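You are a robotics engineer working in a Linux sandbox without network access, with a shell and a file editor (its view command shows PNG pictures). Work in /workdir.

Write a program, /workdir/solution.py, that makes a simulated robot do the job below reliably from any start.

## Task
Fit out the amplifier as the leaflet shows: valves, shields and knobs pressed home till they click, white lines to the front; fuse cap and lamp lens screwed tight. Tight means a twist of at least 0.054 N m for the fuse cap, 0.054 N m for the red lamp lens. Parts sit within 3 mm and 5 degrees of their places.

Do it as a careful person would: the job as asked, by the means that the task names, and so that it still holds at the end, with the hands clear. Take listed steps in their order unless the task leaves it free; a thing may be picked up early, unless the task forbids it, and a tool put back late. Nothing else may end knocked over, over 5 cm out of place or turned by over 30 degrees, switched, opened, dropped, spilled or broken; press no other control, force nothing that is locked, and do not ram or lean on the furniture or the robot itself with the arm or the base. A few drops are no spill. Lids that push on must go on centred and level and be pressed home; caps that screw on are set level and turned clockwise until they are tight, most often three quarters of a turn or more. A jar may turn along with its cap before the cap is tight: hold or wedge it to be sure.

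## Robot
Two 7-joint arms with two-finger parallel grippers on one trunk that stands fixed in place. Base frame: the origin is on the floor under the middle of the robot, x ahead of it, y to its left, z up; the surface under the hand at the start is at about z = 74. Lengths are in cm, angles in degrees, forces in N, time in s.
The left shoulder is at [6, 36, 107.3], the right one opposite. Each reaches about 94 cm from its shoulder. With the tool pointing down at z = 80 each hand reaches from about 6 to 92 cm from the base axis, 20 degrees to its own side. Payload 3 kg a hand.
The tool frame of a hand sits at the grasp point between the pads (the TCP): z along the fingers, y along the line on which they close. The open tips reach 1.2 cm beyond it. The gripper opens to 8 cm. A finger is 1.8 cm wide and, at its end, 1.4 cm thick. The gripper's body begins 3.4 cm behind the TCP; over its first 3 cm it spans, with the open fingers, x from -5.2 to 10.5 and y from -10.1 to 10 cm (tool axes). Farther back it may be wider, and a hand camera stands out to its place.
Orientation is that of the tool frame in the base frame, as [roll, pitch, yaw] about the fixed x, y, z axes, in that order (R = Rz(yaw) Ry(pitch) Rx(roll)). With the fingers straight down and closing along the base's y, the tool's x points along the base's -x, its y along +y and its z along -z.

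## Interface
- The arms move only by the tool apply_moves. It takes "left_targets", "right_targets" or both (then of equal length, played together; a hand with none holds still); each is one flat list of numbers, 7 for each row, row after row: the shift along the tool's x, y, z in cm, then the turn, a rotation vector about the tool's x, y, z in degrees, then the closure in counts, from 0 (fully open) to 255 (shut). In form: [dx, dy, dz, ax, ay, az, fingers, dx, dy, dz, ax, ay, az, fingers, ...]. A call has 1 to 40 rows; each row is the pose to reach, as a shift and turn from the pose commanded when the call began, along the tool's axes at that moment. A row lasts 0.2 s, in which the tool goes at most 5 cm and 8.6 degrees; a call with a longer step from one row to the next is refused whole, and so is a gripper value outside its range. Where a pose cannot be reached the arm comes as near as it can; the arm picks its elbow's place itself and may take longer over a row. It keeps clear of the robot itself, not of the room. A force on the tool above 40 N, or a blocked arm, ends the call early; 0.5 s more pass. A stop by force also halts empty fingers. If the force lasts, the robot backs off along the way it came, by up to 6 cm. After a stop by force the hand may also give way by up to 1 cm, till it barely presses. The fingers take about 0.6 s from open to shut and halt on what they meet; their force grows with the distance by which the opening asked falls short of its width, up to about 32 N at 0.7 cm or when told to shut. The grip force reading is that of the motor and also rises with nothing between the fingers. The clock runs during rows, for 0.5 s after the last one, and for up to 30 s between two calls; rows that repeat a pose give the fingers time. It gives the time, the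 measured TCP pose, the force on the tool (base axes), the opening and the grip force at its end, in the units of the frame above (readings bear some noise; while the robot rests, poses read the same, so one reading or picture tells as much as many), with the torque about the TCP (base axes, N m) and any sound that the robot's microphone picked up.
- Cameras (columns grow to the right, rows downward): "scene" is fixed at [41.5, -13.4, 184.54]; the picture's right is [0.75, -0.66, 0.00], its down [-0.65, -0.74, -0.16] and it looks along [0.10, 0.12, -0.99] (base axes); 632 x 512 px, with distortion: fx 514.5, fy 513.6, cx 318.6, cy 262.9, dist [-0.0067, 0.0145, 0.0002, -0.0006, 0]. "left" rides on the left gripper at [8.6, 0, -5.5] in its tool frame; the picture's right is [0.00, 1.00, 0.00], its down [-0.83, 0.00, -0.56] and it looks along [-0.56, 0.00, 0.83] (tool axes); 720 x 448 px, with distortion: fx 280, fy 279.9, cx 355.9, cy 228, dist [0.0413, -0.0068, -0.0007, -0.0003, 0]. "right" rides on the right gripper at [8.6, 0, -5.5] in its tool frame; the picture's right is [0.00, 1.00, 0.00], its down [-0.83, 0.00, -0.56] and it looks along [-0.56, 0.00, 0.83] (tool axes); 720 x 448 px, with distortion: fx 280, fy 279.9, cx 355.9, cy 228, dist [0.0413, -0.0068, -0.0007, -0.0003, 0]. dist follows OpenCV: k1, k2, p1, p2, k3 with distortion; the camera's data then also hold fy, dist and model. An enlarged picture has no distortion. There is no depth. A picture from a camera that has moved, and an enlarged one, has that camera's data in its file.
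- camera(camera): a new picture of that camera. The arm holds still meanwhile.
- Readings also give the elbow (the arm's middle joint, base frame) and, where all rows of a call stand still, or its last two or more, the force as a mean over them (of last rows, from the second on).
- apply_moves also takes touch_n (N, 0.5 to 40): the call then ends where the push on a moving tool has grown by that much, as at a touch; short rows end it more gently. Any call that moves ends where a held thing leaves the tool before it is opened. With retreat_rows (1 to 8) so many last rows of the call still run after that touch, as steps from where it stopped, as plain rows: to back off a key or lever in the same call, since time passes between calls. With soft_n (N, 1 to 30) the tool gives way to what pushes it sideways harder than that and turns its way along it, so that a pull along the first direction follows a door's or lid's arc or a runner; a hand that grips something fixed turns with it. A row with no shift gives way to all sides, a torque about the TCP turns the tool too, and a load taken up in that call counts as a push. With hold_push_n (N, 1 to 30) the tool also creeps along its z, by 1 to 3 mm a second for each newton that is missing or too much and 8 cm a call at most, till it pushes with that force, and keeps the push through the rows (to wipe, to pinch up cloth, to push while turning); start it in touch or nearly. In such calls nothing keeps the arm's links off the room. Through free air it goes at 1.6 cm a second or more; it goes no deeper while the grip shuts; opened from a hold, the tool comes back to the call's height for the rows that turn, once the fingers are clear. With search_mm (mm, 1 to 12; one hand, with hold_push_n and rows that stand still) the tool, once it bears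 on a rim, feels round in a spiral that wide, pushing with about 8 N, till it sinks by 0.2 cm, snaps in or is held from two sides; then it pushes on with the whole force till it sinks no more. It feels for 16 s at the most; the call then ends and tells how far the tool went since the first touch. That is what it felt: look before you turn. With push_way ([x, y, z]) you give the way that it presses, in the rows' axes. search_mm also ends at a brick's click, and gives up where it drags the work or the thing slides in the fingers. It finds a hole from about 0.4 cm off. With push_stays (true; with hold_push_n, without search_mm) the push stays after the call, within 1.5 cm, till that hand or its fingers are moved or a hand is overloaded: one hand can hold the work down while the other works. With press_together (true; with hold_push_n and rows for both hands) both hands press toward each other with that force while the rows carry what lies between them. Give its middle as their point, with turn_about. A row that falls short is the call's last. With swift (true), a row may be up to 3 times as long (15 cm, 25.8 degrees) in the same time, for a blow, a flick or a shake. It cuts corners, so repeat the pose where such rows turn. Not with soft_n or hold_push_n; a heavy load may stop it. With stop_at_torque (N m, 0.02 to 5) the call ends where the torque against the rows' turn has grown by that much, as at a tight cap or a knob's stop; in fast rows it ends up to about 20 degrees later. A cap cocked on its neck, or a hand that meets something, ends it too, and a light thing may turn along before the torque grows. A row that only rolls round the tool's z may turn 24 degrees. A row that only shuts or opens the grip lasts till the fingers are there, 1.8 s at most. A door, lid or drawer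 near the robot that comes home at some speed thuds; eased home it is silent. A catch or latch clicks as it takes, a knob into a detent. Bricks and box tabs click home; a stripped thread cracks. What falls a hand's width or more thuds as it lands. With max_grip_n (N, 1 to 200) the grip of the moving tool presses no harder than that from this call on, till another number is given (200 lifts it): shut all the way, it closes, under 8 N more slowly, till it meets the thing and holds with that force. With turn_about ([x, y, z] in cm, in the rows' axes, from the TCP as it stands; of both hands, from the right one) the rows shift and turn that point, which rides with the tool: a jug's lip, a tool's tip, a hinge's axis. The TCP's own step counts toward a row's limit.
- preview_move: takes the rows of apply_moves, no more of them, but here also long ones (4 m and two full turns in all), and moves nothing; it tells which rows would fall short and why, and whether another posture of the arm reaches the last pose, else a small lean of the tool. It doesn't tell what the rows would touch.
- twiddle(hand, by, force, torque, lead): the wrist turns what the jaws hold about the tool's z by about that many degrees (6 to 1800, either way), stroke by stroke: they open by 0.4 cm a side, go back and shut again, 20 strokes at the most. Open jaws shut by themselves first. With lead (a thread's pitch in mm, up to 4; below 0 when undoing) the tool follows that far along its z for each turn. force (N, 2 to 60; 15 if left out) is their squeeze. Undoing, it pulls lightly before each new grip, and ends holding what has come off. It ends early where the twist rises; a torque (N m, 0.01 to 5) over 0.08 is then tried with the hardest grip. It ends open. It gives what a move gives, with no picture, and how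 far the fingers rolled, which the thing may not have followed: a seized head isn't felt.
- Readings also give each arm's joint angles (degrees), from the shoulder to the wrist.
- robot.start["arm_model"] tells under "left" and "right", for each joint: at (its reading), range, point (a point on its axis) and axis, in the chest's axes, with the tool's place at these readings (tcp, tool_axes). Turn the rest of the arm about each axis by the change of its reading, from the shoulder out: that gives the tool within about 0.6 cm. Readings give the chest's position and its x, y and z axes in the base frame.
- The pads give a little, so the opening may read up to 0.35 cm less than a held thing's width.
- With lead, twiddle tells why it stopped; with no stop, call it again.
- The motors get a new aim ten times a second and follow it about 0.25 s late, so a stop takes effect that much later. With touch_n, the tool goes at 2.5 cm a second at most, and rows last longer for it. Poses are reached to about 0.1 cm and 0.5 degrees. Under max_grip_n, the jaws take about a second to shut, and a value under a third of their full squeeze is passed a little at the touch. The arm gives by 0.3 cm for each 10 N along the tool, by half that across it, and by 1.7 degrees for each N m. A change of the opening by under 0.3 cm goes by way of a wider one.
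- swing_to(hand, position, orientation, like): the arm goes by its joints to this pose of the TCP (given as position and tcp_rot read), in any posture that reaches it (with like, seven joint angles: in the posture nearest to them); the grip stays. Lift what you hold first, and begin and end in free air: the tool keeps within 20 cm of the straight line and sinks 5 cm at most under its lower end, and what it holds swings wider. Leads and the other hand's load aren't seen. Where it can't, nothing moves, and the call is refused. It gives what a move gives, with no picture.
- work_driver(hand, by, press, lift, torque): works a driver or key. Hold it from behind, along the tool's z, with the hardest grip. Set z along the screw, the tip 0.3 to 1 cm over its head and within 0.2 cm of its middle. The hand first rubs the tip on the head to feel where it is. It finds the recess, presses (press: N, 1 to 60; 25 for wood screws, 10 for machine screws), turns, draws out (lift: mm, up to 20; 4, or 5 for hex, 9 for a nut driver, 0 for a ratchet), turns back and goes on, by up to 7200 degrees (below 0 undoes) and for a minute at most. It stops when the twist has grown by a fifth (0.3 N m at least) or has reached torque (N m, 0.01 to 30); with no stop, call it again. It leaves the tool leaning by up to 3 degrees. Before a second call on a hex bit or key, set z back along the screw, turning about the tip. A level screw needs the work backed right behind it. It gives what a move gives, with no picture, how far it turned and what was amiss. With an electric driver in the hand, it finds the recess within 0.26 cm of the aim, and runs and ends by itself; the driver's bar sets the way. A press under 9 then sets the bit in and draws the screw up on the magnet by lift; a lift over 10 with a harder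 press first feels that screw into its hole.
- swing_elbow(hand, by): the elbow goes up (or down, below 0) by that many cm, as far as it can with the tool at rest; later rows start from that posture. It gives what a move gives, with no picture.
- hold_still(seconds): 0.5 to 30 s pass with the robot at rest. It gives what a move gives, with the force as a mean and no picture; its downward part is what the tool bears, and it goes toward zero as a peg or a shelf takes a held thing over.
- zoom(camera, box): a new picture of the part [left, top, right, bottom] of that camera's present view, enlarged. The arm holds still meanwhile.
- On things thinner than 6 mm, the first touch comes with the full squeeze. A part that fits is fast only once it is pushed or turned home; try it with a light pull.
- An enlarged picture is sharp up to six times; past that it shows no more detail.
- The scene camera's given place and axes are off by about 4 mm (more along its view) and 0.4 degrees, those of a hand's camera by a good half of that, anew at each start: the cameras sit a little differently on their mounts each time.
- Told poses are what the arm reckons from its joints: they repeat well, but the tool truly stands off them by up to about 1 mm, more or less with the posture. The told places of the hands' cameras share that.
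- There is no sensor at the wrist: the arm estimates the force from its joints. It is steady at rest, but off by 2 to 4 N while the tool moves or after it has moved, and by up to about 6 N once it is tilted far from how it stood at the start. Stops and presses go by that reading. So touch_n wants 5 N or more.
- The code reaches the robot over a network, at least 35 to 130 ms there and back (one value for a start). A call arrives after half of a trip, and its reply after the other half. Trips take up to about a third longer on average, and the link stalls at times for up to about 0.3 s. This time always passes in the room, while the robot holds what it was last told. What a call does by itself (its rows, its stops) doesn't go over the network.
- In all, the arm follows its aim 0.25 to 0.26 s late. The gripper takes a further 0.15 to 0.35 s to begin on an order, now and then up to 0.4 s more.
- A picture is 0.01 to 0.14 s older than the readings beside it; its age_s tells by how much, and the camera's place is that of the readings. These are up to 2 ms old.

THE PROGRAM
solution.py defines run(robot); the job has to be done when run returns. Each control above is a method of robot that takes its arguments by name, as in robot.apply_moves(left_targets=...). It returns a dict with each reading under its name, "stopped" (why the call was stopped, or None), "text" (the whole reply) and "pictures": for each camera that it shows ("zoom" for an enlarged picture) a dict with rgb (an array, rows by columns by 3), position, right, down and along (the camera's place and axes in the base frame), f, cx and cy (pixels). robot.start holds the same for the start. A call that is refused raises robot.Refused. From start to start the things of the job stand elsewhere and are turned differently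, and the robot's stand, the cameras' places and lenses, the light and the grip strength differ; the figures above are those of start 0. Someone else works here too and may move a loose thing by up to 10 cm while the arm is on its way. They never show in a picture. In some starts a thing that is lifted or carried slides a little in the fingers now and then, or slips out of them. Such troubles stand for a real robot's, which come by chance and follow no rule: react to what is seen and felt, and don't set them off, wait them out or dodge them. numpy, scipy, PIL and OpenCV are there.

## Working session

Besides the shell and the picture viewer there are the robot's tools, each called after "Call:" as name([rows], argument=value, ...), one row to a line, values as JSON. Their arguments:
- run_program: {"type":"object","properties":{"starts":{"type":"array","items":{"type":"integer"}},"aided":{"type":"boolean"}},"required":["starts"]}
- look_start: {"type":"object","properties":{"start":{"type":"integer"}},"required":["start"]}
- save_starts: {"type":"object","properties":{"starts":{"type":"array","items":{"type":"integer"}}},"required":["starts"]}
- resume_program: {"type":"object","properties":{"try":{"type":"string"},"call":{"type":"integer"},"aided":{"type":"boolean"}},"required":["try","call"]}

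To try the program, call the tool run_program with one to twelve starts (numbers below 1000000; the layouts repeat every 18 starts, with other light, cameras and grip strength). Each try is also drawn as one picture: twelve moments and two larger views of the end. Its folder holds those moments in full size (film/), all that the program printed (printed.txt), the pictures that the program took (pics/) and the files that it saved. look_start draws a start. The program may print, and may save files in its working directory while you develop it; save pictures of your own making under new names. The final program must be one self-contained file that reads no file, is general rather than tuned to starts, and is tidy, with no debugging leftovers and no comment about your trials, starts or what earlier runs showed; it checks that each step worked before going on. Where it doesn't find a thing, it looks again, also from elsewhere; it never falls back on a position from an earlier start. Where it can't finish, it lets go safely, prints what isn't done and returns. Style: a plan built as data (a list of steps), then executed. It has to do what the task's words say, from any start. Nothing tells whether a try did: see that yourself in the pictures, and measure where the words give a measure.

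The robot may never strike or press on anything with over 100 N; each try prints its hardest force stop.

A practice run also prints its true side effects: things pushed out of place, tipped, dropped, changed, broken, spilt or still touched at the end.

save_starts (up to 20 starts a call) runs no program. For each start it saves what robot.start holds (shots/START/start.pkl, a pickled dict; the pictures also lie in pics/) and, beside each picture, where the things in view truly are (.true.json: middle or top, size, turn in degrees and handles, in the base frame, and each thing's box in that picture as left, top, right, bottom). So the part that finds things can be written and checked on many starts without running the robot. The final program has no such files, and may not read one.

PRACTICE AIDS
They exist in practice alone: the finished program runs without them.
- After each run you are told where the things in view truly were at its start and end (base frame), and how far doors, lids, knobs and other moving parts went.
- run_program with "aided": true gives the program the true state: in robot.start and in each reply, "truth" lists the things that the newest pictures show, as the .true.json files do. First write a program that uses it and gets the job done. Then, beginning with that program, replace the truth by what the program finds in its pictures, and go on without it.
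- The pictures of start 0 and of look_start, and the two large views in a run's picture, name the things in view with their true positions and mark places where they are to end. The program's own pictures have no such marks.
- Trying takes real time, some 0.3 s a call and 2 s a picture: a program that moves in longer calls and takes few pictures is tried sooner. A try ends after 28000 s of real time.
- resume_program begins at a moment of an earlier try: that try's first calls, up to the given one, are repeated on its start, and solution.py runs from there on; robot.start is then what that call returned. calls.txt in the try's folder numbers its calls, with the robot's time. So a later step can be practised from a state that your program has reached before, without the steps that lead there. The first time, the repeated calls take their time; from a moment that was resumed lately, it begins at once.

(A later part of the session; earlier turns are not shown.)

```bash
cd /workdir && cat src/00_head.py src/05_kinds.py src/10_geom.py src/20_view.py src/25_amp.py
```

```text
"""Fit out the valve amplifier in the order of its leaflet.

Lengths are in cm and angles in degrees. The amplifier's frame has x toward its back, y to
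the left and z up from the table. A hand's attitude is a yaw about the vertical and a lean
about its closing axis; a positive lean tips the hand toward its camera's side.
"""
import math
from dataclasses import dataclass, field, replace
from functools import cached_property

import cv2
import numpy as np
from scipy.optimize import least_squares
from scipy.spatial.transform import Rotation

TABLE = 74.0
UP = np.array([0.0, 0.0, 1.0])

# The hand, in tool axes. The pad's outline is that of its far side, as the camera sees it.
CAMERA = np.array([8.6, 0.0, -5.5])
FULL_GAP = 8.0
FULL_SQUEEZE = 200
PAD_HALF_WIDTH = 0.872
PAD_OUTLINE = ((-0.565, 0.7), (-0.565, 0), (0.085, 0), (0.31, 0.16), (0.55, 0), (0.8, 0),
               (1.03, 0.035), (1.38, 0.135), (1.67, 0.295), (1.85, 0.7))

# The amplifier.
DECK = 5.6
VALVE_ROW, FRONT_ROW = -0.6, -6.9
PREAMP_SOCKETS = (14.0, 8.6, 3.2)
OCTAL_SOCKETS = (-2.7, -8.4, -14.1)
SHAFTS = (14.0, 9.3, 4.6, -0.1, -4.8)
PILOT_LAMP, FUSE_HOLDER = -9.5, -14.2
PREAMP_FACE, OCTAL_FACE = 6.42, 7.1
PANEL_EDGE = -3.95
LABELS = ([(-4.8, y) for y in SHAFTS + (PILOT_LAMP, FUSE_HOLDER)]
          + [(-3.3, y) for y in PREAMP_SOCKETS + OCTAL_SOCKETS])


class Trouble(Exception):
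    """A step did not work as it should."""


@dataclass(frozen=True)
class Kind:
    """A sort of part. Heights on it are above its foot, those of its foot above the table."""
    name: str
    radius: float
    height: float
    tips: float             # where the fingertips end on it
    keyed: bool             # whether it has a white line
    mouth: float            # its foot as it meets its place
    home: float             # its foot once it is fitted
    push: float             # the hardest push that fitting it may take, in N
    squeeze: float = FULL_SQUEEZE


PREAMP = Kind("preamp valve", 1.05, 5.3, 2.4, True, 7.1, 5.7, 17.0)
SHIELD = Kind("shield", 1.45, 5.8, 3.7, False, 11.0, 5.8, 10.0)
POWER = Kind("power valve", 1.5, 10.2, 6.8, True, 7.1, 5.7, 26.0)
RECTIFIER = Kind("rectifier", 1.5, 8.6, 5.2, True, 7.1, 5.7, 26.0)
FUSE = Kind("fuse", 0.3, 3.2, 1.9, False, 7.8, 6.1, 6.0, squeeze=12.0)
CAP = Kind("fuse cap", 0.9, 2.0, 0.4, False, 8.8, 7.2, 5.0)
LENS = Kind("lamp lens", 0.85, 2.0, 0.25, False, 7.4, 6.3, 5.0)
KNOB = Kind("knob", 1.05, 1.6, 0.25, True, 7.0, 5.9, 11.0)
LOOSE_KINDS = (SHIELD, KNOB, CAP, LENS)


# ---------------------------------------------------------------- geometry

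def about_z(angle):
    c, s = math.cos(math.radians(angle)), math.sin(math.radians(angle))
    return np.array([[c, -s, 0], [s, c, 0], [0, 0, 1.0]])


def about_y(angle):
    c, s = math.cos(math.radians(angle)), math.sin(math.radians(angle))
    return np.array([[c, 0, s], [0, 1.0, 0], [-s, 0, c]])


def wrap(angle):
    return (angle + 180.0) % 360.0 - 180.0


def unit(v):
    return v / np.maximum(np.linalg.norm(v, axis=-1, keepdims=True), 1e-9)


def bearing(v):
    return math.degrees(math.atan2(v[1], v[0]))


def heading(angle):
    angle = np.radians(angle)
    return np.stack([np.cos(angle), np.sin(angle), np.zeros_like(angle)], -1)


@dataclass(frozen=True)
class Frame:
    """A level frame: its origin and its turn about the vertical."""
    origin: np.ndarray
    yaw: float = 0.0

    def to_base(self, points):
        return np.asarray(points, float) @ about_z(self.yaw).T + self.origin

    def from_base(self, points):
        return (np.asarray(points, float) - self.origin) @ about_z(self.yaw)

    def at(self, x, y, z):
        return Frame(self.to_base([x, y, z]), self.yaw)


BASE = Frame(np.zeros(3))


@dataclass(frozen=True)
class Pose:
    """A hand's pose. The yaw is not wrapped: it tells how far the wrist is wound."""
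    point: np.ndarray
    yaw: float = 0.0
    lean: float = 0.0
    roll: float = 0.0

    @cached_property
    def axes(self):
        c, s = math.cos(math.radians(self.roll)), math.sin(math.radians(self.roll))
        return about_z(self.yaw) @ about_y(-self.lean) @ np.array([[-1, 0, 0], [0, c, -s], [0, -s, -c]])

    def shifted(self, shift):
        return replace(self, point=self.point + shift)

    def raised(self, height):
        return self.shifted(UP * height)

    def toward(self, other, share):
        return Pose(self.point + share * (other.point - self.point),
                    self.yaw + share * (other.yaw - self.yaw),
                    self.lean + share * (other.lean - self.lean),
                    self.roll + share * (other.roll - self.roll))

    def turned(self, pivot, angle):
        return replace(self, point=pivot + about_z(angle) @ (self.point - pivot), yaw=self.yaw + angle)

    def to_base(self, points):
        return np.asarray(points, float) @ self.axes.T + self.point

    def from_base(self, points):
        return (np.asarray(points, float) - self.point) @ self.axes


# ---------------------------------------------------------------- pictures

CAMERA_AXES = about_y(-34.2) @ about_z(90.0)


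class View:
    """A picture, levelled in brightness and tint, and the hand and camera that took it."""

    def __init__(self, picture, hand, gap, mount):
        self.hand, self.gap = hand, gap
        rgb = np.asarray(picture["rgb"], np.float32)
        some = rgb[::4, ::4].reshape(-1, 3) + 1.0
        level = np.percentile(some.mean(-1), 75)
        tint = np.median(some / some.mean(-1, keepdims=True), 0)
        self.rgb = rgb / (max(level, 4.0) * np.clip(tint, 0.88, 1.12)).astype(np.float32)
        self.gray = self.rgb.mean(-1)
        self.shade = np.log(self.gray + 0.08)
        self.red = (self.rgb[..., 0] - self.rgb[..., 1]) / (3 * self.gray + 0.3)
        self.yellow = (self.rgb[..., 1] - self.rgb[..., 2]) / (3 * self.gray + 0.3)
        self.size = np.array(self.gray.shape[::-1])
        self.focal = np.array([picture["f"], picture.get("fy", picture["f"])])
        self.centre = np.array([picture["cx"], picture["cy"]])
        self.dist = np.array(picture.get("dist", np.zeros(5)), float)
        self.remount(mount)

    def remount(self, mount):
        """Place the camera on the hand, off its nominal seat by a shift and a turn in tool axes."""
        self.eye = self.hand.to_base(CAMERA + mount[:3])
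        self.axes = self.hand.axes @ cv2.Rodrigues(np.radians(mount[3:]))[0] @ CAMERA_AXES

    def project(self, points):
        local = (np.asarray(points, float) - self.eye) @ self.axes
        depth = np.maximum(local[..., 2], 0.01)
        x, y = np.clip(local[..., 0] / depth, -1.7, 1.7), np.clip(local[..., 1] / depth, -1.7, 1.7)
        k1, k2, p1, p2, k3 = self.dist
        r2 = x * x + y * y
        k = 1 + r2 * (k1 + r2 * (k2 + r2 * k3))
        bent = np.stack([x * k + 2 * p1 * x * y + p2 * (r2 + 2 * x * x),
                         y * k + p1 * (r2 + 2 * y * y) + 2 * p2 * x * y], -1)
        return bent * self.focal + self.centre

    def shows(self, points, margin=2):
        pixels = self.project(points)
        return ((pixels >= margin) & (pixels <= self.size - 1 - margin)).all(-1)

    def sample(self, image, points):
        """The image's values at a 2-D array of points in space."""
        pixels = self.project(points).astype(np.float32)
        return cv2.remap(image, pixels[..., 0], pixels[..., 1], cv2.INTER_LINEAR,
                         borderMode=cv2.BORDER_REPLICATE)

    def unhidden(self, shapes=()):
        """A picture that is 1 where neither the fingers nor some convex shapes are in the way."""
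        mask = np.ones(self.gray.shape, np.float32)
        mask[[0, -1]] = mask[:, [0, -1]] = 0
        finger = np.array([(x, self.gap / 2 + y, z) for x in (-1.05, 1.05)
                           for y, z in ((-0.1, 1.3), (1.7, 1.3), (2.9, -2.0), (2.9, -5.0), (-0.1, -5.0))])
        for shape in (*shapes, *(self.hand.to_base(finger * (1, side, 1)) for side in (-1, 1))):
            cv2.fillConvexPoly(mask, cv2.convexHull(self.project(shape).astype(np.int32)), 0)
        return mask

    def pixel_size(self, point):
        return float(np.linalg.norm(point - self.eye) / self.focal[0])


def grid(half_x, half_y, pitch):
    """Points of a level patch about the origin; rows run along x, columns along y."""
    nx, ny = round(half_x / pitch), round(half_y / pitch)
    x, y = np.mgrid[-nx:nx + 1, -ny:ny + 1] * pitch
    return np.stack([x, y, np.zeros_like(x)], -1)


def disc(points, centre, radius, soft):
    """1 inside a disc and 0 outside it, with a soft edge."""
    distance = np.hypot(points[..., 0] - centre[0], points[..., 1] - centre[1])
    return np.clip((radius - distance) / soft + 0.5, 0, 1)


def correlate(image, pattern, mask=None):
    mask = None if mask is None else mask.astype(np.float32)
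    scores = cv2.matchTemplate(image.astype(np.float32), pattern.astype(np.float32),
                               cv2.TM_CCOEFF_NORMED, mask=mask)
    return np.where(np.abs(scores) <= 1.001, scores, 0.0)


def peak(scores):
    """The best score and its offset from the middle of the map, to a fraction of a cell."""
    i, j = np.unravel_index(np.argmax(scores), scores.shape)
    if min(i, j) == 0 or i == scores.shape[0] - 1 or j == scores.shape[1] - 1:
        return 0.0, np.zeros(2)
    fine = [0.5 * (a - c) / min(a - 2 * b + c, -1e-9)
            for a, b, c in (scores[i - 1:i + 2, j], scores[i, j - 1:j + 2])]
    return float(scores[i, j]), np.array([i, j]) + fine - (np.array(scores.shape) - 1) / 2


def lathe(profile):
    """Points of a round shape about the z axis, given as pairs of a radius and a height."""
    return np.vstack([heading(np.arange(0.0, 360, 10)) * radius + UP * z for radius, z in profile])


def find_edges(view, image, free, shape, span):
    """Probe across a convex shape's outline for the places where the image falls most steeply.

    Gives weights that mix the shape's points into the probed ones, and for each of these the
    outward way, the edge's pixel and the fall there.
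    """
    pixels = view.project(shape)
    size = view.pixel_size(shape.mean(0))
    corners = cv2.convexHull(pixels.astype(np.float32), returnPoints=False).ravel()
    sides = pixels[np.roll(corners, -1)] - pixels[corners]
    run = np.r_[0, np.cumsum(np.linalg.norm(sides, axis=1))]
    side, share = np.divmod(np.interp((np.arange(120) + 0.5) / 120 * run[-1], run, np.arange(len(run))), 1)
    side = side.astype(int)
    ends = np.eye(len(shape))
    mix = ends[corners[side]] * (1 - share[:, None]) + ends[np.roll(corners, -1)[side]] * share[:, None]
    outward = unit(sides[side] @ [[0, -1], [1, 0]])
    steps = np.arange(-span / size - 4, span / size + 4, 0.25)
    probes = ((mix @ pixels)[:, None] + steps[:, None] * outward[:, None]).astype(np.float32)
    profile = cv2.remap(cv2.GaussianBlur(image, (0, 0), 1.0), probes, None, cv2.INTER_LINEAR)
    seen = cv2.remap(free, probes, None, cv2.INTER_NEAREST).all(1)
    steep = cv2.GaussianBlur(profile[:, 8:-16] - profile[:, 16:-8], (9, 1), 2.0)
    rows, best = np.arange(len(mix)), steep.argmax(1)
    fall = profile[rows, best] - profile[rows, best + 24]
    return mix[seen], outward[seen], probes[rows, best + 12][seen], fall[seen]


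def fit_outline(sights, shape, guess, span, contrast):
    """Fit a convex shape(p) to its outline in sights, each a view, an image and a mask.

    The images are brighter inside the outline. Gives p and the share of the outline that agrees.
    """
    p = np.array(guess, float)
    for span in (span, span / 2, span / 4, 0.05):
        edges = [(view, *find_edges(view, image, free, shape(p), span)) for view, image, free in sights]

        def errors(q):
            misses = [((mix @ view.project(shape(q)) - pixels) * outward).sum(1)[fall > contrast]
                      * view.pixel_size(shape(p).mean(0)) for view, mix, outward, pixels, fall in edges]
            return np.concatenate(misses + [0.01 * (q - guess)])

        fit = least_squares(errors, p, loss="cauchy", f_scale=max(span / 6, 0.025))
        p = fit.x
    grain = max(0.05, 0.8 * sights[0][0].pixel_size(shape(p).mean(0)))
    return p, np.sum(np.abs(fit.fun[:-len(p)]) < grain) / (120 * len(sights))


# ---------------------------------------------------------------- seeing the amplifier

MARK_PITCH = 0.025


@dataclass
class Mark:
    """A flat pattern at a known place on the amplifier."""
    place: tuple
    pattern: np.ndarray
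    mask: np.ndarray = None


def pin_holes(points, y, octal, soft):
    ring, hole = (0.875, 0.135) if octal else (0.595, 0.077)
    angles = np.arange(8) * 45.0 + 22.5 if octal else np.arange(-4, 5) * 36.0
    return sum(disc(points, way * ring + [0, y, 0], hole, soft) for way in heading(angles))


def socket_marks():
    marks = []
    for octal, sockets, face, inner, outer in ((False, PREAMP_SOCKETS, PREAMP_FACE, 0.4, 0.78),
                                               (True, OCTAL_SOCKETS, OCTAL_FACE, 0.62, 1.2)):
        points = grid(outer, outer, MARK_PITCH)
        radius = np.linalg.norm(points, axis=-1)
        pattern = 1 - pin_holes(points, 0.0, octal, 0.06)
        marks += [Mark((VALVE_ROW, y, face), pattern, (radius > inner) & (radius < outer))
                  for y in sockets]
    return marks


def label_marks(views, amp):
    """Learn the look of the deck's lettering, which stays in sight when the sockets are full."""
    marks = []
    for x, y in LABELS:
        points = amp.at(x, y, DECK).to_base(grid(0.5, 1.9, MARK_PITCH))
        patches = [view.sample(view.gray, points) for view in views if view.shows(points).all()]
        if len(patches) >= 2:
            patches = [(p - p.mean()) / (p.std() + 1e-6) for p in patches]
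            marks.append(Mark((x, y, DECK), np.median(patches, 0)))
    return marks


def sight(view, image, frame, mark, slack, least):
    """The pixel at which a mark is seen that should lie at a frame's origin, or None."""
    half = (np.array(mark.pattern.shape) - 1) / 2 * MARK_PITCH
    if not view.shows(frame.to_base(grid(*half, 0.25))).all():
        return None
    patch = view.sample(image, frame.to_base(grid(*(half + slack), MARK_PITCH)))
    score, offset = peak(correlate(patch, mark.pattern, mark.mask))
    return view.project(frame.to_base([*(offset * MARK_PITCH), 0])) if score > least else None


def sight_marks(view, amp, marks, slack):
    """Pairs of a mark's place on the amplifier and the pixel at which the view shows it."""
    pairs = [(mark.place, sight(view, view.gray, amp.at(*mark.place), mark, slack, 0.72))
             for mark in marks]
    return [(place, pixel) for place, pixel in pairs if pixel is not None]


def sight_pads(view, slack):
    """Pairs of a wide open finger pad's place in the room and the pixel at which it is seen."""
    pairs = []
    for side in (-1, 1):
        pattern = np.ones(grid(1.2, 0.45, MARK_PITCH / 4).shape[:2], np.float32)
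        corners = ((np.array(PAD_OUTLINE) - (0.3, 0.1)) * (1, side) + (1.2, 0.45)) * 4 / MARK_PITCH
        cv2.fillPoly(pattern, [np.round(corners[:, ::-1]).astype(np.int32)], 0)
        place = view.hand.to_base([-PAD_HALF_WIDTH, side * (FULL_GAP / 2 + 0.1), 0.3])
        mark = Mark(place, cv2.blur(pattern, (5, 5))[::4, ::4])
        face = Pose(place, view.hand.yaw, view.hand.lean + 90)
        pairs.append((place, sight(view, np.clip(view.rgb.max(-1), 0.3, 0.6), face, mark, slack, 0.9)))
    return [(place, pixel) for place, pixel in pairs if pixel is not None]


def sighting_errors(view, frame, sightings):
    places = frame.to_base([place for place, _ in sightings])
    misses = view.project(places) - [pixel for _, pixel in sightings]
    return (misses * ((places - view.eye) @ view.axes[:, 2:]) / view.focal).ravel()


def spot_amplifier(view, around):
    """Search a wide view for the amplifier; gives its frame, or None."""
    pitch = 0.2
    strip, tops = grid(5.6, 18.0, pitch) + [-3.6, 0, 0], grid(2.0, 7.8, pitch)
    panel = (strip[..., 0] < PANEL_EDGE) & (np.abs(strip[..., 1]) < 16.7)
    deck = 1.0 - panel + sum(disc(strip, (FRONT_ROW, y), 0.6, pitch) for y in SHAFTS)
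    sockets = sum(disc(tops, (0, y), 1.5, pitch) - 2 * disc(tops, (0, y), 0.45, pitch)
                  - pin_holes(tops, y, True, pitch) for y in (-5.7, 0.0, 5.7))
    image = np.log(view.gray + 0.1)
    best, found = 1.15, None
    for yaw in np.arange(-30.0, 31.0, 2.5):
        frame = Frame(np.array([around[0], around[1], TABLE]), yaw)
        scores = 0
        for pattern, place in ((deck, (-3.6, 0, DECK)),
                               (sockets, (VALVE_ROW, OCTAL_SOCKETS[1], OCTAL_FACE))):
            half = (np.array(pattern.shape) - 1) / 2 * pitch + [18, 24]
            patch = view.sample(image, frame.at(*place).to_base(grid(*half, pitch)))
            scores = scores + correlate(patch, pattern)
        score, offset = peak(scores)
        if score > best:
            best, found = score, frame.at(*(offset * pitch), 0)
    return found


def refit_amplifier(view, amp, marks, slack=0.6):
    """The amplifier's frame as one view shows it, or None if it is not about where expected."""
    sightings = sight_marks(view, amp, marks, slack)
    if len(sightings) < 3:
        return None

    def frame(p):
        return Frame(amp.origin + p[:3], amp.yaw + p[3])

    def errors(p):
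        return np.append(sighting_errors(view, frame(p), sightings), p * [0.01, 0.01, 0.05, 0.02])

    fit = least_squares(errors, np.zeros(4), loss="soft_l1", f_scale=0.015)
    return frame(fit.x) if np.median(np.abs(fit.fun[:-4])) < 0.04 else None


def calibrate(amp_views, pad_views, amp, mount):
    """Solve for the amplifier's frame and for how the camera sits on its mount."""
    marks = socket_marks()
    for slack in (0.9, 0.3):
        sockets = [(view, seen) for view in amp_views if (seen := sight_marks(view, amp, marks, slack))]
        pads = [(view, seen) for view in pad_views if (seen := sight_pads(view, slack))]
        if len(sockets) < 4 or max((len(seen) for _, seen in pads), default=0) < 2:
            raise Trouble("the sockets or the fingers are not seen clearly")

        def errors(p):
            for view in amp_views + pad_views:
                view.remount(p[:6])
            return np.concatenate([sighting_errors(view, Frame(p[6:9], p[9]), s) for view, s in sockets]
                                  + [2 * sighting_errors(view, BASE, s) for view, s in pads]
                                  + [p[:6] * 0.03, [(p[8] - TABLE) * 0.05]])

        fit = least_squares(errors, np.r_[mount, amp.origin, amp.yaw], loss="soft_l1", f_scale=0.03)
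        mount, amp = fit.x[:6], Frame(fit.x[6:9], fit.x[9])
        misfit = np.median(np.abs(errors(fit.x)))
    if misfit > 0.05:
        raise Trouble("the views of the amplifier do not agree")
    return amp, mount
```

```bash
cd /workdir && cat src/27_room.py src/28_see.py src/30_arm.py
```

```text
# ---------------------------------------------------------------- what stands on the table

RACK_TOP = 1.8
RACK_PLACES = ([(PREAMP, a, 0.0, 1.1) for a in (0.0, 7.0, 14.0)]
               + [(POWER, a, 6.0, 0.4) for a in (5.8, 12.8)]
               + [(RECTIFIER, -1.2, 6.0, 0.4), (FUSE, -4.2, 0.0, 0.3)])
RACK_MIDDLE, RACK_HALF = (5.8, 3.0), (11.5, 5.6)

# Middle of the top (x, y, z), half length, half width and corner radius.
AMP_SOLIDS = ([((0, 0, DECK), 9.4, 16.8, 0), ((6.6, 0, 10.3), 0, 0, 1.75),
               ((6.5, 8.5, 11.0), 1.3, 3.3, 0), ((6.5, 8.5, 10.4), 2.5, 2.5, 0),
               ((6.5, -9.5, 12.0), 1.3, 4.2, 0), ((6.5, -9.5, 11.3), 2.5, 3.3, 0),
               ((FRONT_ROW, PILOT_LAMP, 7.4), 0, 0, 0.55),
               ((FRONT_ROW, FUSE_HOLDER, 7.8), 0, 0, 0.6), ((FRONT_ROW, FUSE_HOLDER, 7.1), 0, 0, 0.9)]
              + [((VALVE_ROW, y, 7.1), 0, 0, 1.5) for y in PREAMP_SOCKETS + OCTAL_SOCKETS]
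              + [((FRONT_ROW, y, 7.0), 0, 0, 0.3) for y in SHAFTS])
AMPLE_ROOM = 1.5


@dataclass(eq=False)
class Part:
    """A part, its foot and its turn; at a turn of 0 its white line faces the robot."""
    kind: Kind
    foot: np.ndarray
    turn: float = 0.0
    fitted: bool = False

    @property
    def frame(self):
        return Frame(self.foot, self.turn)

    @property
    def top(self):
        return self.foot + UP * self.kind.height

    @property
    def shape(self):
        return self.foot + lathe([(self.kind.radius + 0.3, z) for z in (0.0, self.kind.height)])


@dataclass(frozen=True)
class Solid:
    """An upright block with rounded corners; its frame lies in the middle of its top."""
    frame: Frame
    half_x: float
    half_y: float
    radius: float

    def distance(self, points):
        local = self.frame.from_base(points)
        over = np.abs(local[..., :2]) - (self.half_x, self.half_y)
        side = np.linalg.norm(np.maximum(over, 0), axis=-1) + np.minimum(over.max(-1), 0) - self.radius
        outside = np.hypot(np.maximum(side, 0), np.maximum(local[..., 2], 0))
        return outside + np.minimum(np.maximum(side, local[..., 2]), 0)


@dataclass
class Room:
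    amp: Frame = None
    rack: Frame = None
    leaflet: Frame = None
    parts: list = field(default_factory=list)
    clutter: list = field(default_factory=list)

    def loose(self, kind):
        return [part for part in self.parts if part.kind is kind and not part.fitted]

    def move_rack(self, rack):
        """Note a new place of the rack, and of the parts that stand in it."""
        for part in self.parts:
            if part.kind not in LOOSE_KINDS and not part.fitted:
                part.foot = rack.to_base(self.rack.from_base(part.foot))
                part.turn += rack.yaw - self.rack.yaw
        self.rack = rack

    def solids(self, without=None):
        if self.amp is None:
            return [Solid(Frame(np.array([70.0, 0.0, TABLE + 18])), 40, 60, 0)]
        solids = [Solid(self.amp.at(*top), *plan) for top, *plan in AMP_SOLIDS]
        solids += [Solid(Frame(part.top), 0, 0, part.kind.radius)
                   for part in self.parts if part is not without]
        if self.rack:
            solids.append(Solid(self.rack.at(*RACK_MIDDLE, RACK_TOP), *RACK_HALF, 0))
        if self.leaflet:
            solids += [Solid(self.leaflet.at(10 + 0.5 * (z - 2), 0, z), 10, 21.2, 0)
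                       for z in (2, 4, 6, 9, 12, 16, 20, 24, 28)]
        return solids + self.clutter


def clearance(centres, radii, solids):
    """For each row of balls, the least room that is left to the table and to the solids."""
    room = np.minimum(centres[..., 2] - radii - TABLE, AMPLE_ROOM)
    low = centres[..., 2] - radii - AMPLE_ROOM
    for solid in solids:
        x, y, top = solid.frame.origin
        span = math.hypot(solid.half_x, solid.half_y) + solid.radius + AMPLE_ROOM + radii
        near = (low < top) & (np.abs(centres[..., 0] - x) < span) & (np.abs(centres[..., 1] - y) < span)
        rows, columns = np.nonzero(near)
        room[near] = np.minimum(room[near], solid.distance(centres[near]) - radii[columns])
    return room.min(-1)


# ---------------------------------------------------------------- seeing the other things

MAP_PITCH = 0.15
TABLE_MAP = grid(33.0, 60.0, MAP_PITCH) + (68.0, -2.0, TABLE)


def mosaic(views, image_name, points):
    """What most of the views show at a 2-D array of points."""
    layers = np.ma.array([view.sample(getattr(view, image_name), points) for view in views],
                         mask=[view.sample(view.unhidden(), points) < 1 for view in views])
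    return np.ma.median(layers, 0).filled(np.ma.median(layers))


def turned_map(image, frame, half_x, half_y):
    """A part of an image of the table, laid out along a frame."""
    cells = (frame.to_base(grid(half_x, half_y, MAP_PITCH)) - TABLE_MAP[0, 0]) / MAP_PITCH
    return cv2.remap(image.astype(np.float32), cells[..., 1::-1].astype(np.float32), None,
                     cv2.INTER_LINEAR, borderMode=cv2.BORDER_REPLICATE)


def best_box(image, around, half, box, yaws, prepare=lambda patch: patch):
    """The mean and the frame of the box that is brightest in an image of the table."""
    found = []
    for yaw in yaws:
        frame = Frame(np.array([*around, TABLE]), yaw)
        size = [2 * round(length / MAP_PITCH) + 1 for length in box]
        means = cv2.blur(prepare(turned_map(image, frame, *half)), size[::-1], borderType=cv2.BORDER_CONSTANT)
        mean, offset = peak(means)
        found.append((mean, frame.at(*(offset * MAP_PITCH), 0)))
    return max(found, key=lambda pair: pair[0])


def spot_leaflet(views, amp):
    """The middle of the leaflet's lower edge, or None."""
    def step_up(patch):
        return np.clip(np.roll(patch, -3, 0) - np.maximum(np.roll(patch, 3, 0), -0.1), 0, 0.3)

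    shade = mosaic(views, "shade", TABLE_MAP + 0.2 * UP)
    mean, frame = best_box(shade - np.median(shade), amp.to_base([22, 0, 0])[:2], (11, 42), (0.15, 20.8),
                           np.arange(-35.0, 36), step_up)
    return frame if mean > 0.13 else None


def spot_rack(views):
    points = TABLE_MAP + RACK_TOP * UP
    wood = (mosaic(views, "red", points) > 0.06) & (mosaic(views, "yellow", points) > 0.06)
    mean, frame = best_box(wood, (68, 25), (42, 42), RACK_HALF, np.arange(-80.0, 81, 2))
    return frame.at(-RACK_MIDDLE[0], -RACK_MIDDLE[1], 0) if mean > 0.5 else None


def fit_rack(views, rack, in_the_way, span):
    """The rack's frame as the views show it, or None if it is not about where expected."""
    corners = np.array([(x, y, 0) for x in (-1, 1) for y in (-1, 1)]) * (*np.subtract(RACK_HALF, 0.5), 0)
    block = (corners[:, None] + lathe(((0.5, 0.0), (0.5, RACK_TOP)))[::3]).reshape(-1, 3) + (*RACK_MIDDLE, 0)

    def frame(p):
        return Frame(rack.origin + (p[0], p[1], 0), rack.yaw + p[2])

    sights = [(view, np.minimum(view.red, view.yellow), view.unhidden(in_the_way)) for view in views]
    p, share = fit_outline(sights, lambda p: frame(p).to_base(block), np.zeros(3), span, 0.04)
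    return frame(p) if share > 0.2 else None


def spot_clutter(views, known):
    """Solids for the gaudy things that lie about: low ones for leads, tall ones for the rest."""
    points = TABLE_MAP + 0.4 * UP
    gaudy = np.hypot(mosaic(views, "red", points), mosaic(views, "yellow", points)) > 0.17
    for solid in known:
        gaudy &= solid.distance(TABLE_MAP) > 2.5
    count, labels = cv2.connectedComponents(cv2.dilate(gaudy.astype(np.uint8), np.ones((5, 5), np.uint8)))
    solids = []
    for blob in (np.uint8(labels == label) for label in range(1, count)):
        middle, size, yaw = cv2.minAreaRect(np.argwhere(blob))
        half = np.array(size) * MAP_PITCH / 2
        if half.max() > 4.0:
            bulky = cv2.erode(blob, np.ones((24, 24), np.uint8)).any()
            top = TABLE_MAP[0, 0] + (*np.multiply(middle, MAP_PITCH), 8.0 if bulky else 1.5)
            half += 2.5 if bulky else np.where(half == half.max(), 3.0, -0.3)
            solids.append(Solid(Frame(top, yaw), *half, 0))
    return solids


def ring_means(image, inner, outer, sectors):
    """About each point of a map, the means over the sectors of a ring, sorted."""
    points = grid(outer, outer, MAP_PITCH)
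    radius = np.linalg.norm(points, axis=-1)
    sector = (np.arctan2(points[..., 1], points[..., 0]) / (2 * np.pi) % 1 * sectors).astype(int)
    kernels = [(radius >= inner) & (radius <= outer) & (sector == k) for k in range(sectors)]
    return np.sort([cv2.filter2D(image, -1, kernel / kernel.sum()) for kernel in kernels], 0)


def likeness(view, kind, points):
    """How much each point of the table looks as if such a part stood on it; 1 is plainly so."""
    points = points + UP * {CAP: 1.3, LENS: 1.5}.get(kind, kind.height)
    shade, red, yellow = (view.sample(image, points) for image in (view.shade, view.red, view.yellow))
    if kind is KNOB:
        signs = [(ring_means(yellow, 0.85, 1.15, 4)[1] - ring_means(yellow, 0, 0.6, 1)[0]) / 0.025,
                 (ring_means(shade, 0.9, 1.2, 4)[:2].mean(0) - ring_means(shade, 0.2, 0.75, 4)[1]) / 0.4]
    elif kind is SHIELD:
        signs = [(ring_means(shade, 0.85, 1.25, 6)[0] - ring_means(shade, 0, 0.45, 1)[0]) / 1.0,
                 (0.07 - ring_means(yellow + red, 0, 1.2, 1)[0]) / 0.03]
    elif kind is CAP:
        signs = [(ring_means(shade, 1.4, 1.9, 6)[1] - ring_means(shade, 0.3, 0.75, 6)[-1]) / 0.6,
                 (0.06 - ring_means(np.abs(yellow + red), 0, 1.2, 1)[0]) / 0.03]
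    else:
        signs = [(ring_means(red, 0, 0.55, 4)[0] - 1.5 * ring_means(red, 1.1, 1.6, 8)[-1]) / 0.3]
    seen = cv2.erode(view.sample(view.unhidden(), points), np.ones((13, 13), np.uint8)) == 1
    return np.clip(np.min(signs, 0), 0, 1.3) * seen


def spot_parts(views, kind, solids):
    """Places on the table that look like such a part from two sides, with scores, best first."""
    maps = np.sort([cv2.dilate(likeness(view, kind, TABLE_MAP), np.ones((3, 3), np.uint8))
                    for view in views], 0)
    scores = cv2.GaussianBlur(0.25 * maps[-1] + 0.55 * maps[-2] + 0.2 * maps[-3:][0], (0, 0), 0.8)
    found = []
    while scores.max() > 0.3:
        cell = np.unravel_index(scores.argmax(), scores.shape)
        if all(solid.distance(TABLE_MAP[cell]) > 0.4 for solid in solids):
            found.append((float(scores[cell]), TABLE_MAP[cell]))
        scores[np.linalg.norm(TABLE_MAP - TABLE_MAP[cell], axis=-1) < 2 * kind.radius] = 0
    return found


OUTLINES = {KNOB: ((0.88, 1.6),), SHIELD: ((0.7, 5.8),), CAP: ((0.88, 0.0), (0.88, 1.9), (0.8, 2.0)),
            LENS: ((0.76, 1.1), (0.71, 1.45), (0.54, 1.74), (0.3, 1.93), (0.02, 2.0))}


def line_turn(views, top):
    """The turn of the white line on a knob's top, and how many times brighter than the top it is."""
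    angles = np.arange(0.0, 360, 0.5)
    spokes = top + heading(angles + 180)[:, None] * np.linspace(0.3, 0.75, 12)[:, None]
    light = sum((view.sample(view.gray, spokes).mean(1) for view in views if view.shows(spokes).all()),
                np.full(len(angles), 1e-3))
    near = np.abs(wrap(angles - angles[light.argmax()])) < 40
    line = near & (light >= (light.max() + np.median(light)) / 2)
    return bearing(line @ heading(angles)), light.max() / np.median(light)


def fit_part(view, kind, near, reach=1.2):
    """The foot and turn of such a part standing near a place, or None."""
    points = grid(reach + 2.0, reach + 2.0, MAP_PITCH) + near
    scores = cv2.GaussianBlur(likeness(view, kind, points), (0, 0), 1.0)
    scores[np.linalg.norm(points - near, axis=-1) > reach] = 0
    if scores.max() < 0.25:
        return None
    rough = points[np.unravel_index(scores.argmax(), scores.shape)]
    shape = rough + lathe(OUTLINES[kind])
    sights = [(view, view.red if kind is LENS else -view.shade, view.unhidden())]
    shift, share = fit_outline(sights, lambda p: shape + (*p, 0), np.zeros(2), 0.3, 0.15)
    foot = rough + (*shift, 0)
    turn, contrast = line_turn([view], foot + UP * kind.height) if kind.keyed else (0.0, np.inf)
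    return Frame(foot, turn) if share > 0.45 and contrast > 1.5 else None


# ---------------------------------------------------------------- the arms

UPPER_ARM, FOREARM = 32.65, 39.25
WRIST_BACK, WRIST_ASIDE = 20.7, 8.8


def shell(low, high, pitch, radius):
    """Balls (x, y, z, radius) on the faces of a box."""
    lines = [np.linspace(a, b, math.ceil((b - a) / pitch) + 1) for a, b in zip(low, high)]
    points = np.stack(np.meshgrid(*lines), -1).reshape(-1, 3)
    points = points[(np.isclose(points, low) | np.isclose(points, high)).any(1)]
    return np.c_[points, np.full(len(points), radius)]


def hand_balls(gap):
    """The hand's shape in tool axes, without the fingers' very ends, which may go near the floor."""
    finger = shell((-0.9, 0, -3.4), (0.9, 1.45, 0.5), 0.75, 0.1)
    finger[:, 1] = gap / 2 + finger[:, 1] * np.interp(finger[:, 2], (-2.3, -0.5), (1.76, 1.0))
    camera = shell((0, -1.3, -2.3), (2.8, 1.3, 0), 1.0, 0.3)
    camera[:, :3] = camera[:, :3] @ about_y(-34).T + (7.15, 0, -6.45)
    stalk = np.linspace((2.8, 0, -9.3, 1.1), (8.0, 0, -7.4, 1.1), 6)
    wrist = [(0, 0, z, 5.2) for z in (-13.5, -16.5, -20.0)]
    sides = [(0, y, z, 2.9) for y in np.linspace(-7.6, 7.6, 9) for z in (-7.0, -9.5)]
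    return np.vstack([finger, finger * (1, -1, 1, 1), camera, stalk, wrist, sides,
                      shell((-1.9, -10.1, -5.6), (1.9, 10.1, -3.4), 1.1, 0.3),
                      shell((-5.2, -1.6, -8.15), (-2.95, 1.6, -4.45), 1.2, 0.3)])


def load_balls(kind, grip):
    """A held part's shape about the grasp point, in base axes."""
    return np.array([(*(way[:2] * kind.radius), -grip, 0.0) for way in heading(np.arange(0.0, 360, 30))])


class Arm:
    """One arm with its gripper and its camera."""

    def __init__(self, robot, side, readings):
        self.robot, self.side, self.readings = robot, side, readings
        self.sign = 1.0 if side == "left" else -1.0
        self.shoulder = np.array([6.0, 36.0 * self.sign, 107.3])
        self.parking = Pose(np.array([42.0, 44.0 * self.sign, 104.0]))
        self.posture = self.read("joint angles")
        self.amp = None
        self.opening = FULL_GAP
        self.aim = Pose(np.zeros(3))
        self.resync()
        picture = readings["pictures"][side]
        self.mount = np.r_[self.pose.from_base(picture["position"]) - CAMERA, 0, 0, 0]
        self.whole = View(picture, self.pose, self.gap, self.mount)

    def read(self, name):
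        return np.array(self.readings[f"{self.side}_{name}"], float)

    @property
    def pose(self):
        roll, pitch, yaw = self.read("tcp_rot")
        yaw = self.aim.yaw + wrap(yaw + 180 - self.aim.yaw)
        return Pose(self.read("position"), yaw, pitch, wrap(roll + 180))

    @property
    def gap(self):
        return float(self.read("finger_gap"))

    @property
    def force(self):
        return self.read("ft_force")

    def wrist(self, pose):
        """The middle of the wrist at a pose, and the way from the tool's axis to it."""
        along = pose.axes[:, 2]
        behind = pose.point - WRIST_BACK * along
        back = self.shoulder - behind
        aside = unit(back - (back @ along) * along)
        return behind + WRIST_ASIDE * aside, aside

    def wind(self, pose):
        """The same pose with the yaw by which the wrist gets there."""
        middle = bearing(self.wrist(pose)[0] - self.shoulder) - 45.0 * self.sign
        return replace(pose, yaw=middle + wrap(pose.yaw - middle))

    def slack(self, pose):
        """How much farther the arm could stretch at a pose; negative if it can't get there."""
        wrist, aside = self.wrist(pose)
        rough = pose.yaw - bearing(wrist - self.shoulder)
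        wound = rough + wrap(bearing(aside @ pose.axes) - rough)
        if not -190 < self.sign * wound < 100:
            return -10.0
        reach = wrist - self.shoulder
        span = float(np.linalg.norm(reach))
        crook = math.acos(np.clip((span ** 2 + FOREARM ** 2 - UPPER_ARM ** 2) / (2 * span * FOREARM), -1, 1))
        forearm_slant = math.acos(-reach[2] / span) - crook
        hand_slant = math.atan2(pose.axes[:, 2] @ unit(reach * (1, 1, 0)), -pose.axes[2, 2])
        return min(UPPER_ARM + FOREARM - span, span - 26.0, math.degrees(forearm_slant - hand_slant) / 2 + 2.5)

    def room_at(self, poses, gap, solids, load=np.zeros((0, 4))):
        """For each pose, the least room about the hand, its load and the forearm."""
        hand, centres = hand_balls(gap), []
        for pose in poses:
            wrist, aside = self.wrist(pose)
            across = 7.0 * np.cross(aside, pose.axes[:, 2])
            forearm = [wrist + far * unit(self.shoulder - wrist) + side * across
                       for far in (0, 9) for side in (-1, 0, 1)]
            centres.append(np.vstack([pose.to_base(hand[:, :3]), pose.point + load[:, :3], forearm]))
        return clearance(np.array(centres), np.r_[hand[:, 3], load[:, 3], [6.0] * 6], solids)

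    def send(self, poses, **options):
        """Play poses, one a row, and note where the hand is told to be afterwards."""
        closure = 255.0 * (1 - self.opening / FULL_GAP)
        rows = []
        for pose in poses:
            turn = Rotation.from_matrix(self.aim.axes.T @ pose.axes).as_rotvec(degrees=True)
            rows += [*((pose.point - self.aim.point) @ self.aim.axes), *turn, closure]
        reply = self.robot.apply_moves(**{f"{self.side}_targets": [float(v) for v in rows]},
                                       **options)
        self.readings.update(reply)
        self.aim = poses[-1]
        if "out of reach" in reply["text"]:
            reply["stopped"] = reply["stopped"] or "out of reach"
        if reply["stopped"]:
            self.resync()
        return reply

    def resync(self):
        self.aim = self.pose

    def glide(self, *goals, pace=3.0, **options):
        """Go through poses in straight lines, easing into and out of each."""
        poses, start = [], self.aim
        for goal in goals:
            turn = math.hypot(goal.yaw - start.yaw, goal.lean - start.lean, goal.roll - start.roll)
            length = np.linalg.norm(goal.point - start.point)
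            count = max(1, math.ceil(1.5 * max(length / pace, turn / 7.5)))
            shares = np.arange(1, count + 1) / count
            poses += [start.toward(goal, s * s * (3 - 2 * s)) for s in shares]
            start = goal
        for first in range(0, len(poses), 40):
            reply = self.send(poses[first:first + 40], **options)
            if reply["stopped"]:
                break
        return reply

    def move(self, *goals, pace=3.0):
        """Glide through free air, and make sure that the hand got there."""
        stopped = self.glide(*goals, pace=pace)["stopped"]
        self.resync()
        if stopped or np.linalg.norm(self.aim.point - goals[-1].point) > 1.5:
            raise Trouble(f"the {self.side} hand was held up ({stopped})")

    def settle(self, goal, within=0.03):
        """Correct the hand's pose till it reads as the goal."""
        for _ in range(4):
            self.rest()
            self.resync()
            turn = Rotation.from_matrix(self.aim.axes.T @ goal.axes).magnitude()
            if np.abs(goal.point - self.aim.point).max() < within and math.degrees(turn) < 0.3:
                return
            self.glide(goal)

    def route(self, goal, solids, load=np.zeros((0, 4))):
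        """Corners of a free way to a pose: up, across and down."""
        start = self.aim
        gap = max(self.gap, self.opening)
        for height in (10.0, 14.0, 18.0, 22.0, 27.0, 32.0):
            for inward in (0.0, 7.0, 15.0):
                level = max(TABLE + height, min(start.point[2], goal.point[2]))
                ends = [pose.raised(max(level - pose.point[2], 0.0)) for pose in (start, goal)]
                drawn = [pose.shifted(inward * unit((self.shoulder - pose.point) * (1, 1, 0)))
                         if np.linalg.norm(self.wrist(pose)[0] - self.shoulder) > 55 else pose
                         for pose in ends]
                corners = [ends[0], *drawn, ends[1]]
                poses = [a.toward(b, share) for a, b, count in zip(corners, corners[1:], (6, 48, 6))
                         for share in np.linspace(0, 1, count)]
                if (min(map(self.slack, poses)) > 0.3
                        and self.room_at(poses, gap, solids, load).min() >= AMPLE_ROOM):
                    return corners + [goal]
        raise Trouble(f"the {self.side} hand has no free way")

    def set_fingers(self, opening, squeeze=FULL_SQUEEZE):
        self.opening = float(np.clip(opening, 0.0, FULL_GAP))
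        return self.send([self.aim], max_grip_n=squeeze)

    def narrow(self, opening):
        """Close the fingers slowly to an opening."""
        while self.opening > opening + 0.01:
            self.set_fingers(opening if self.opening < opening + 0.8 else self.opening - 0.45)

    def holds(self, kind):
        return -0.3 < self.gap - 2 * kind.radius < 0.25

    def ease_off(self):
        """Stop pushing: aim at where the hand is."""
        self.glide(self.pose)

    def rest(self, seconds=0.5):
        reply = self.robot.hold_still(seconds=seconds)
        self.readings.update(reply)
        return reply

    def look(self):
        picture = self.robot.camera(camera=self.side)["pictures"][self.side]
        self.whole = View(picture, self.pose, self.gap, self.mount)
        return self.whole

    def look_at(self, point, radius):
        """An enlarged picture of a ball about a point."""
        whole = self.whole
        point = whole.hand.to_base(self.pose.from_base(point))
        depth = max((point - whole.eye) @ whole.axes[:, 2], 1.0)
        half = whole.size * np.clip(radius * whole.focal[0] / depth / whole.size[1], 1 / 12, 1 / 2.4)
        middle = np.clip(whole.project(point), half, whole.size - half)
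        box = [int(v) for v in (*(middle - half), *(middle + half))]
        picture = self.robot.zoom(camera=self.side, box=box)["pictures"]["zoom"]
        return View(picture, self.pose, self.gap, self.mount)
```

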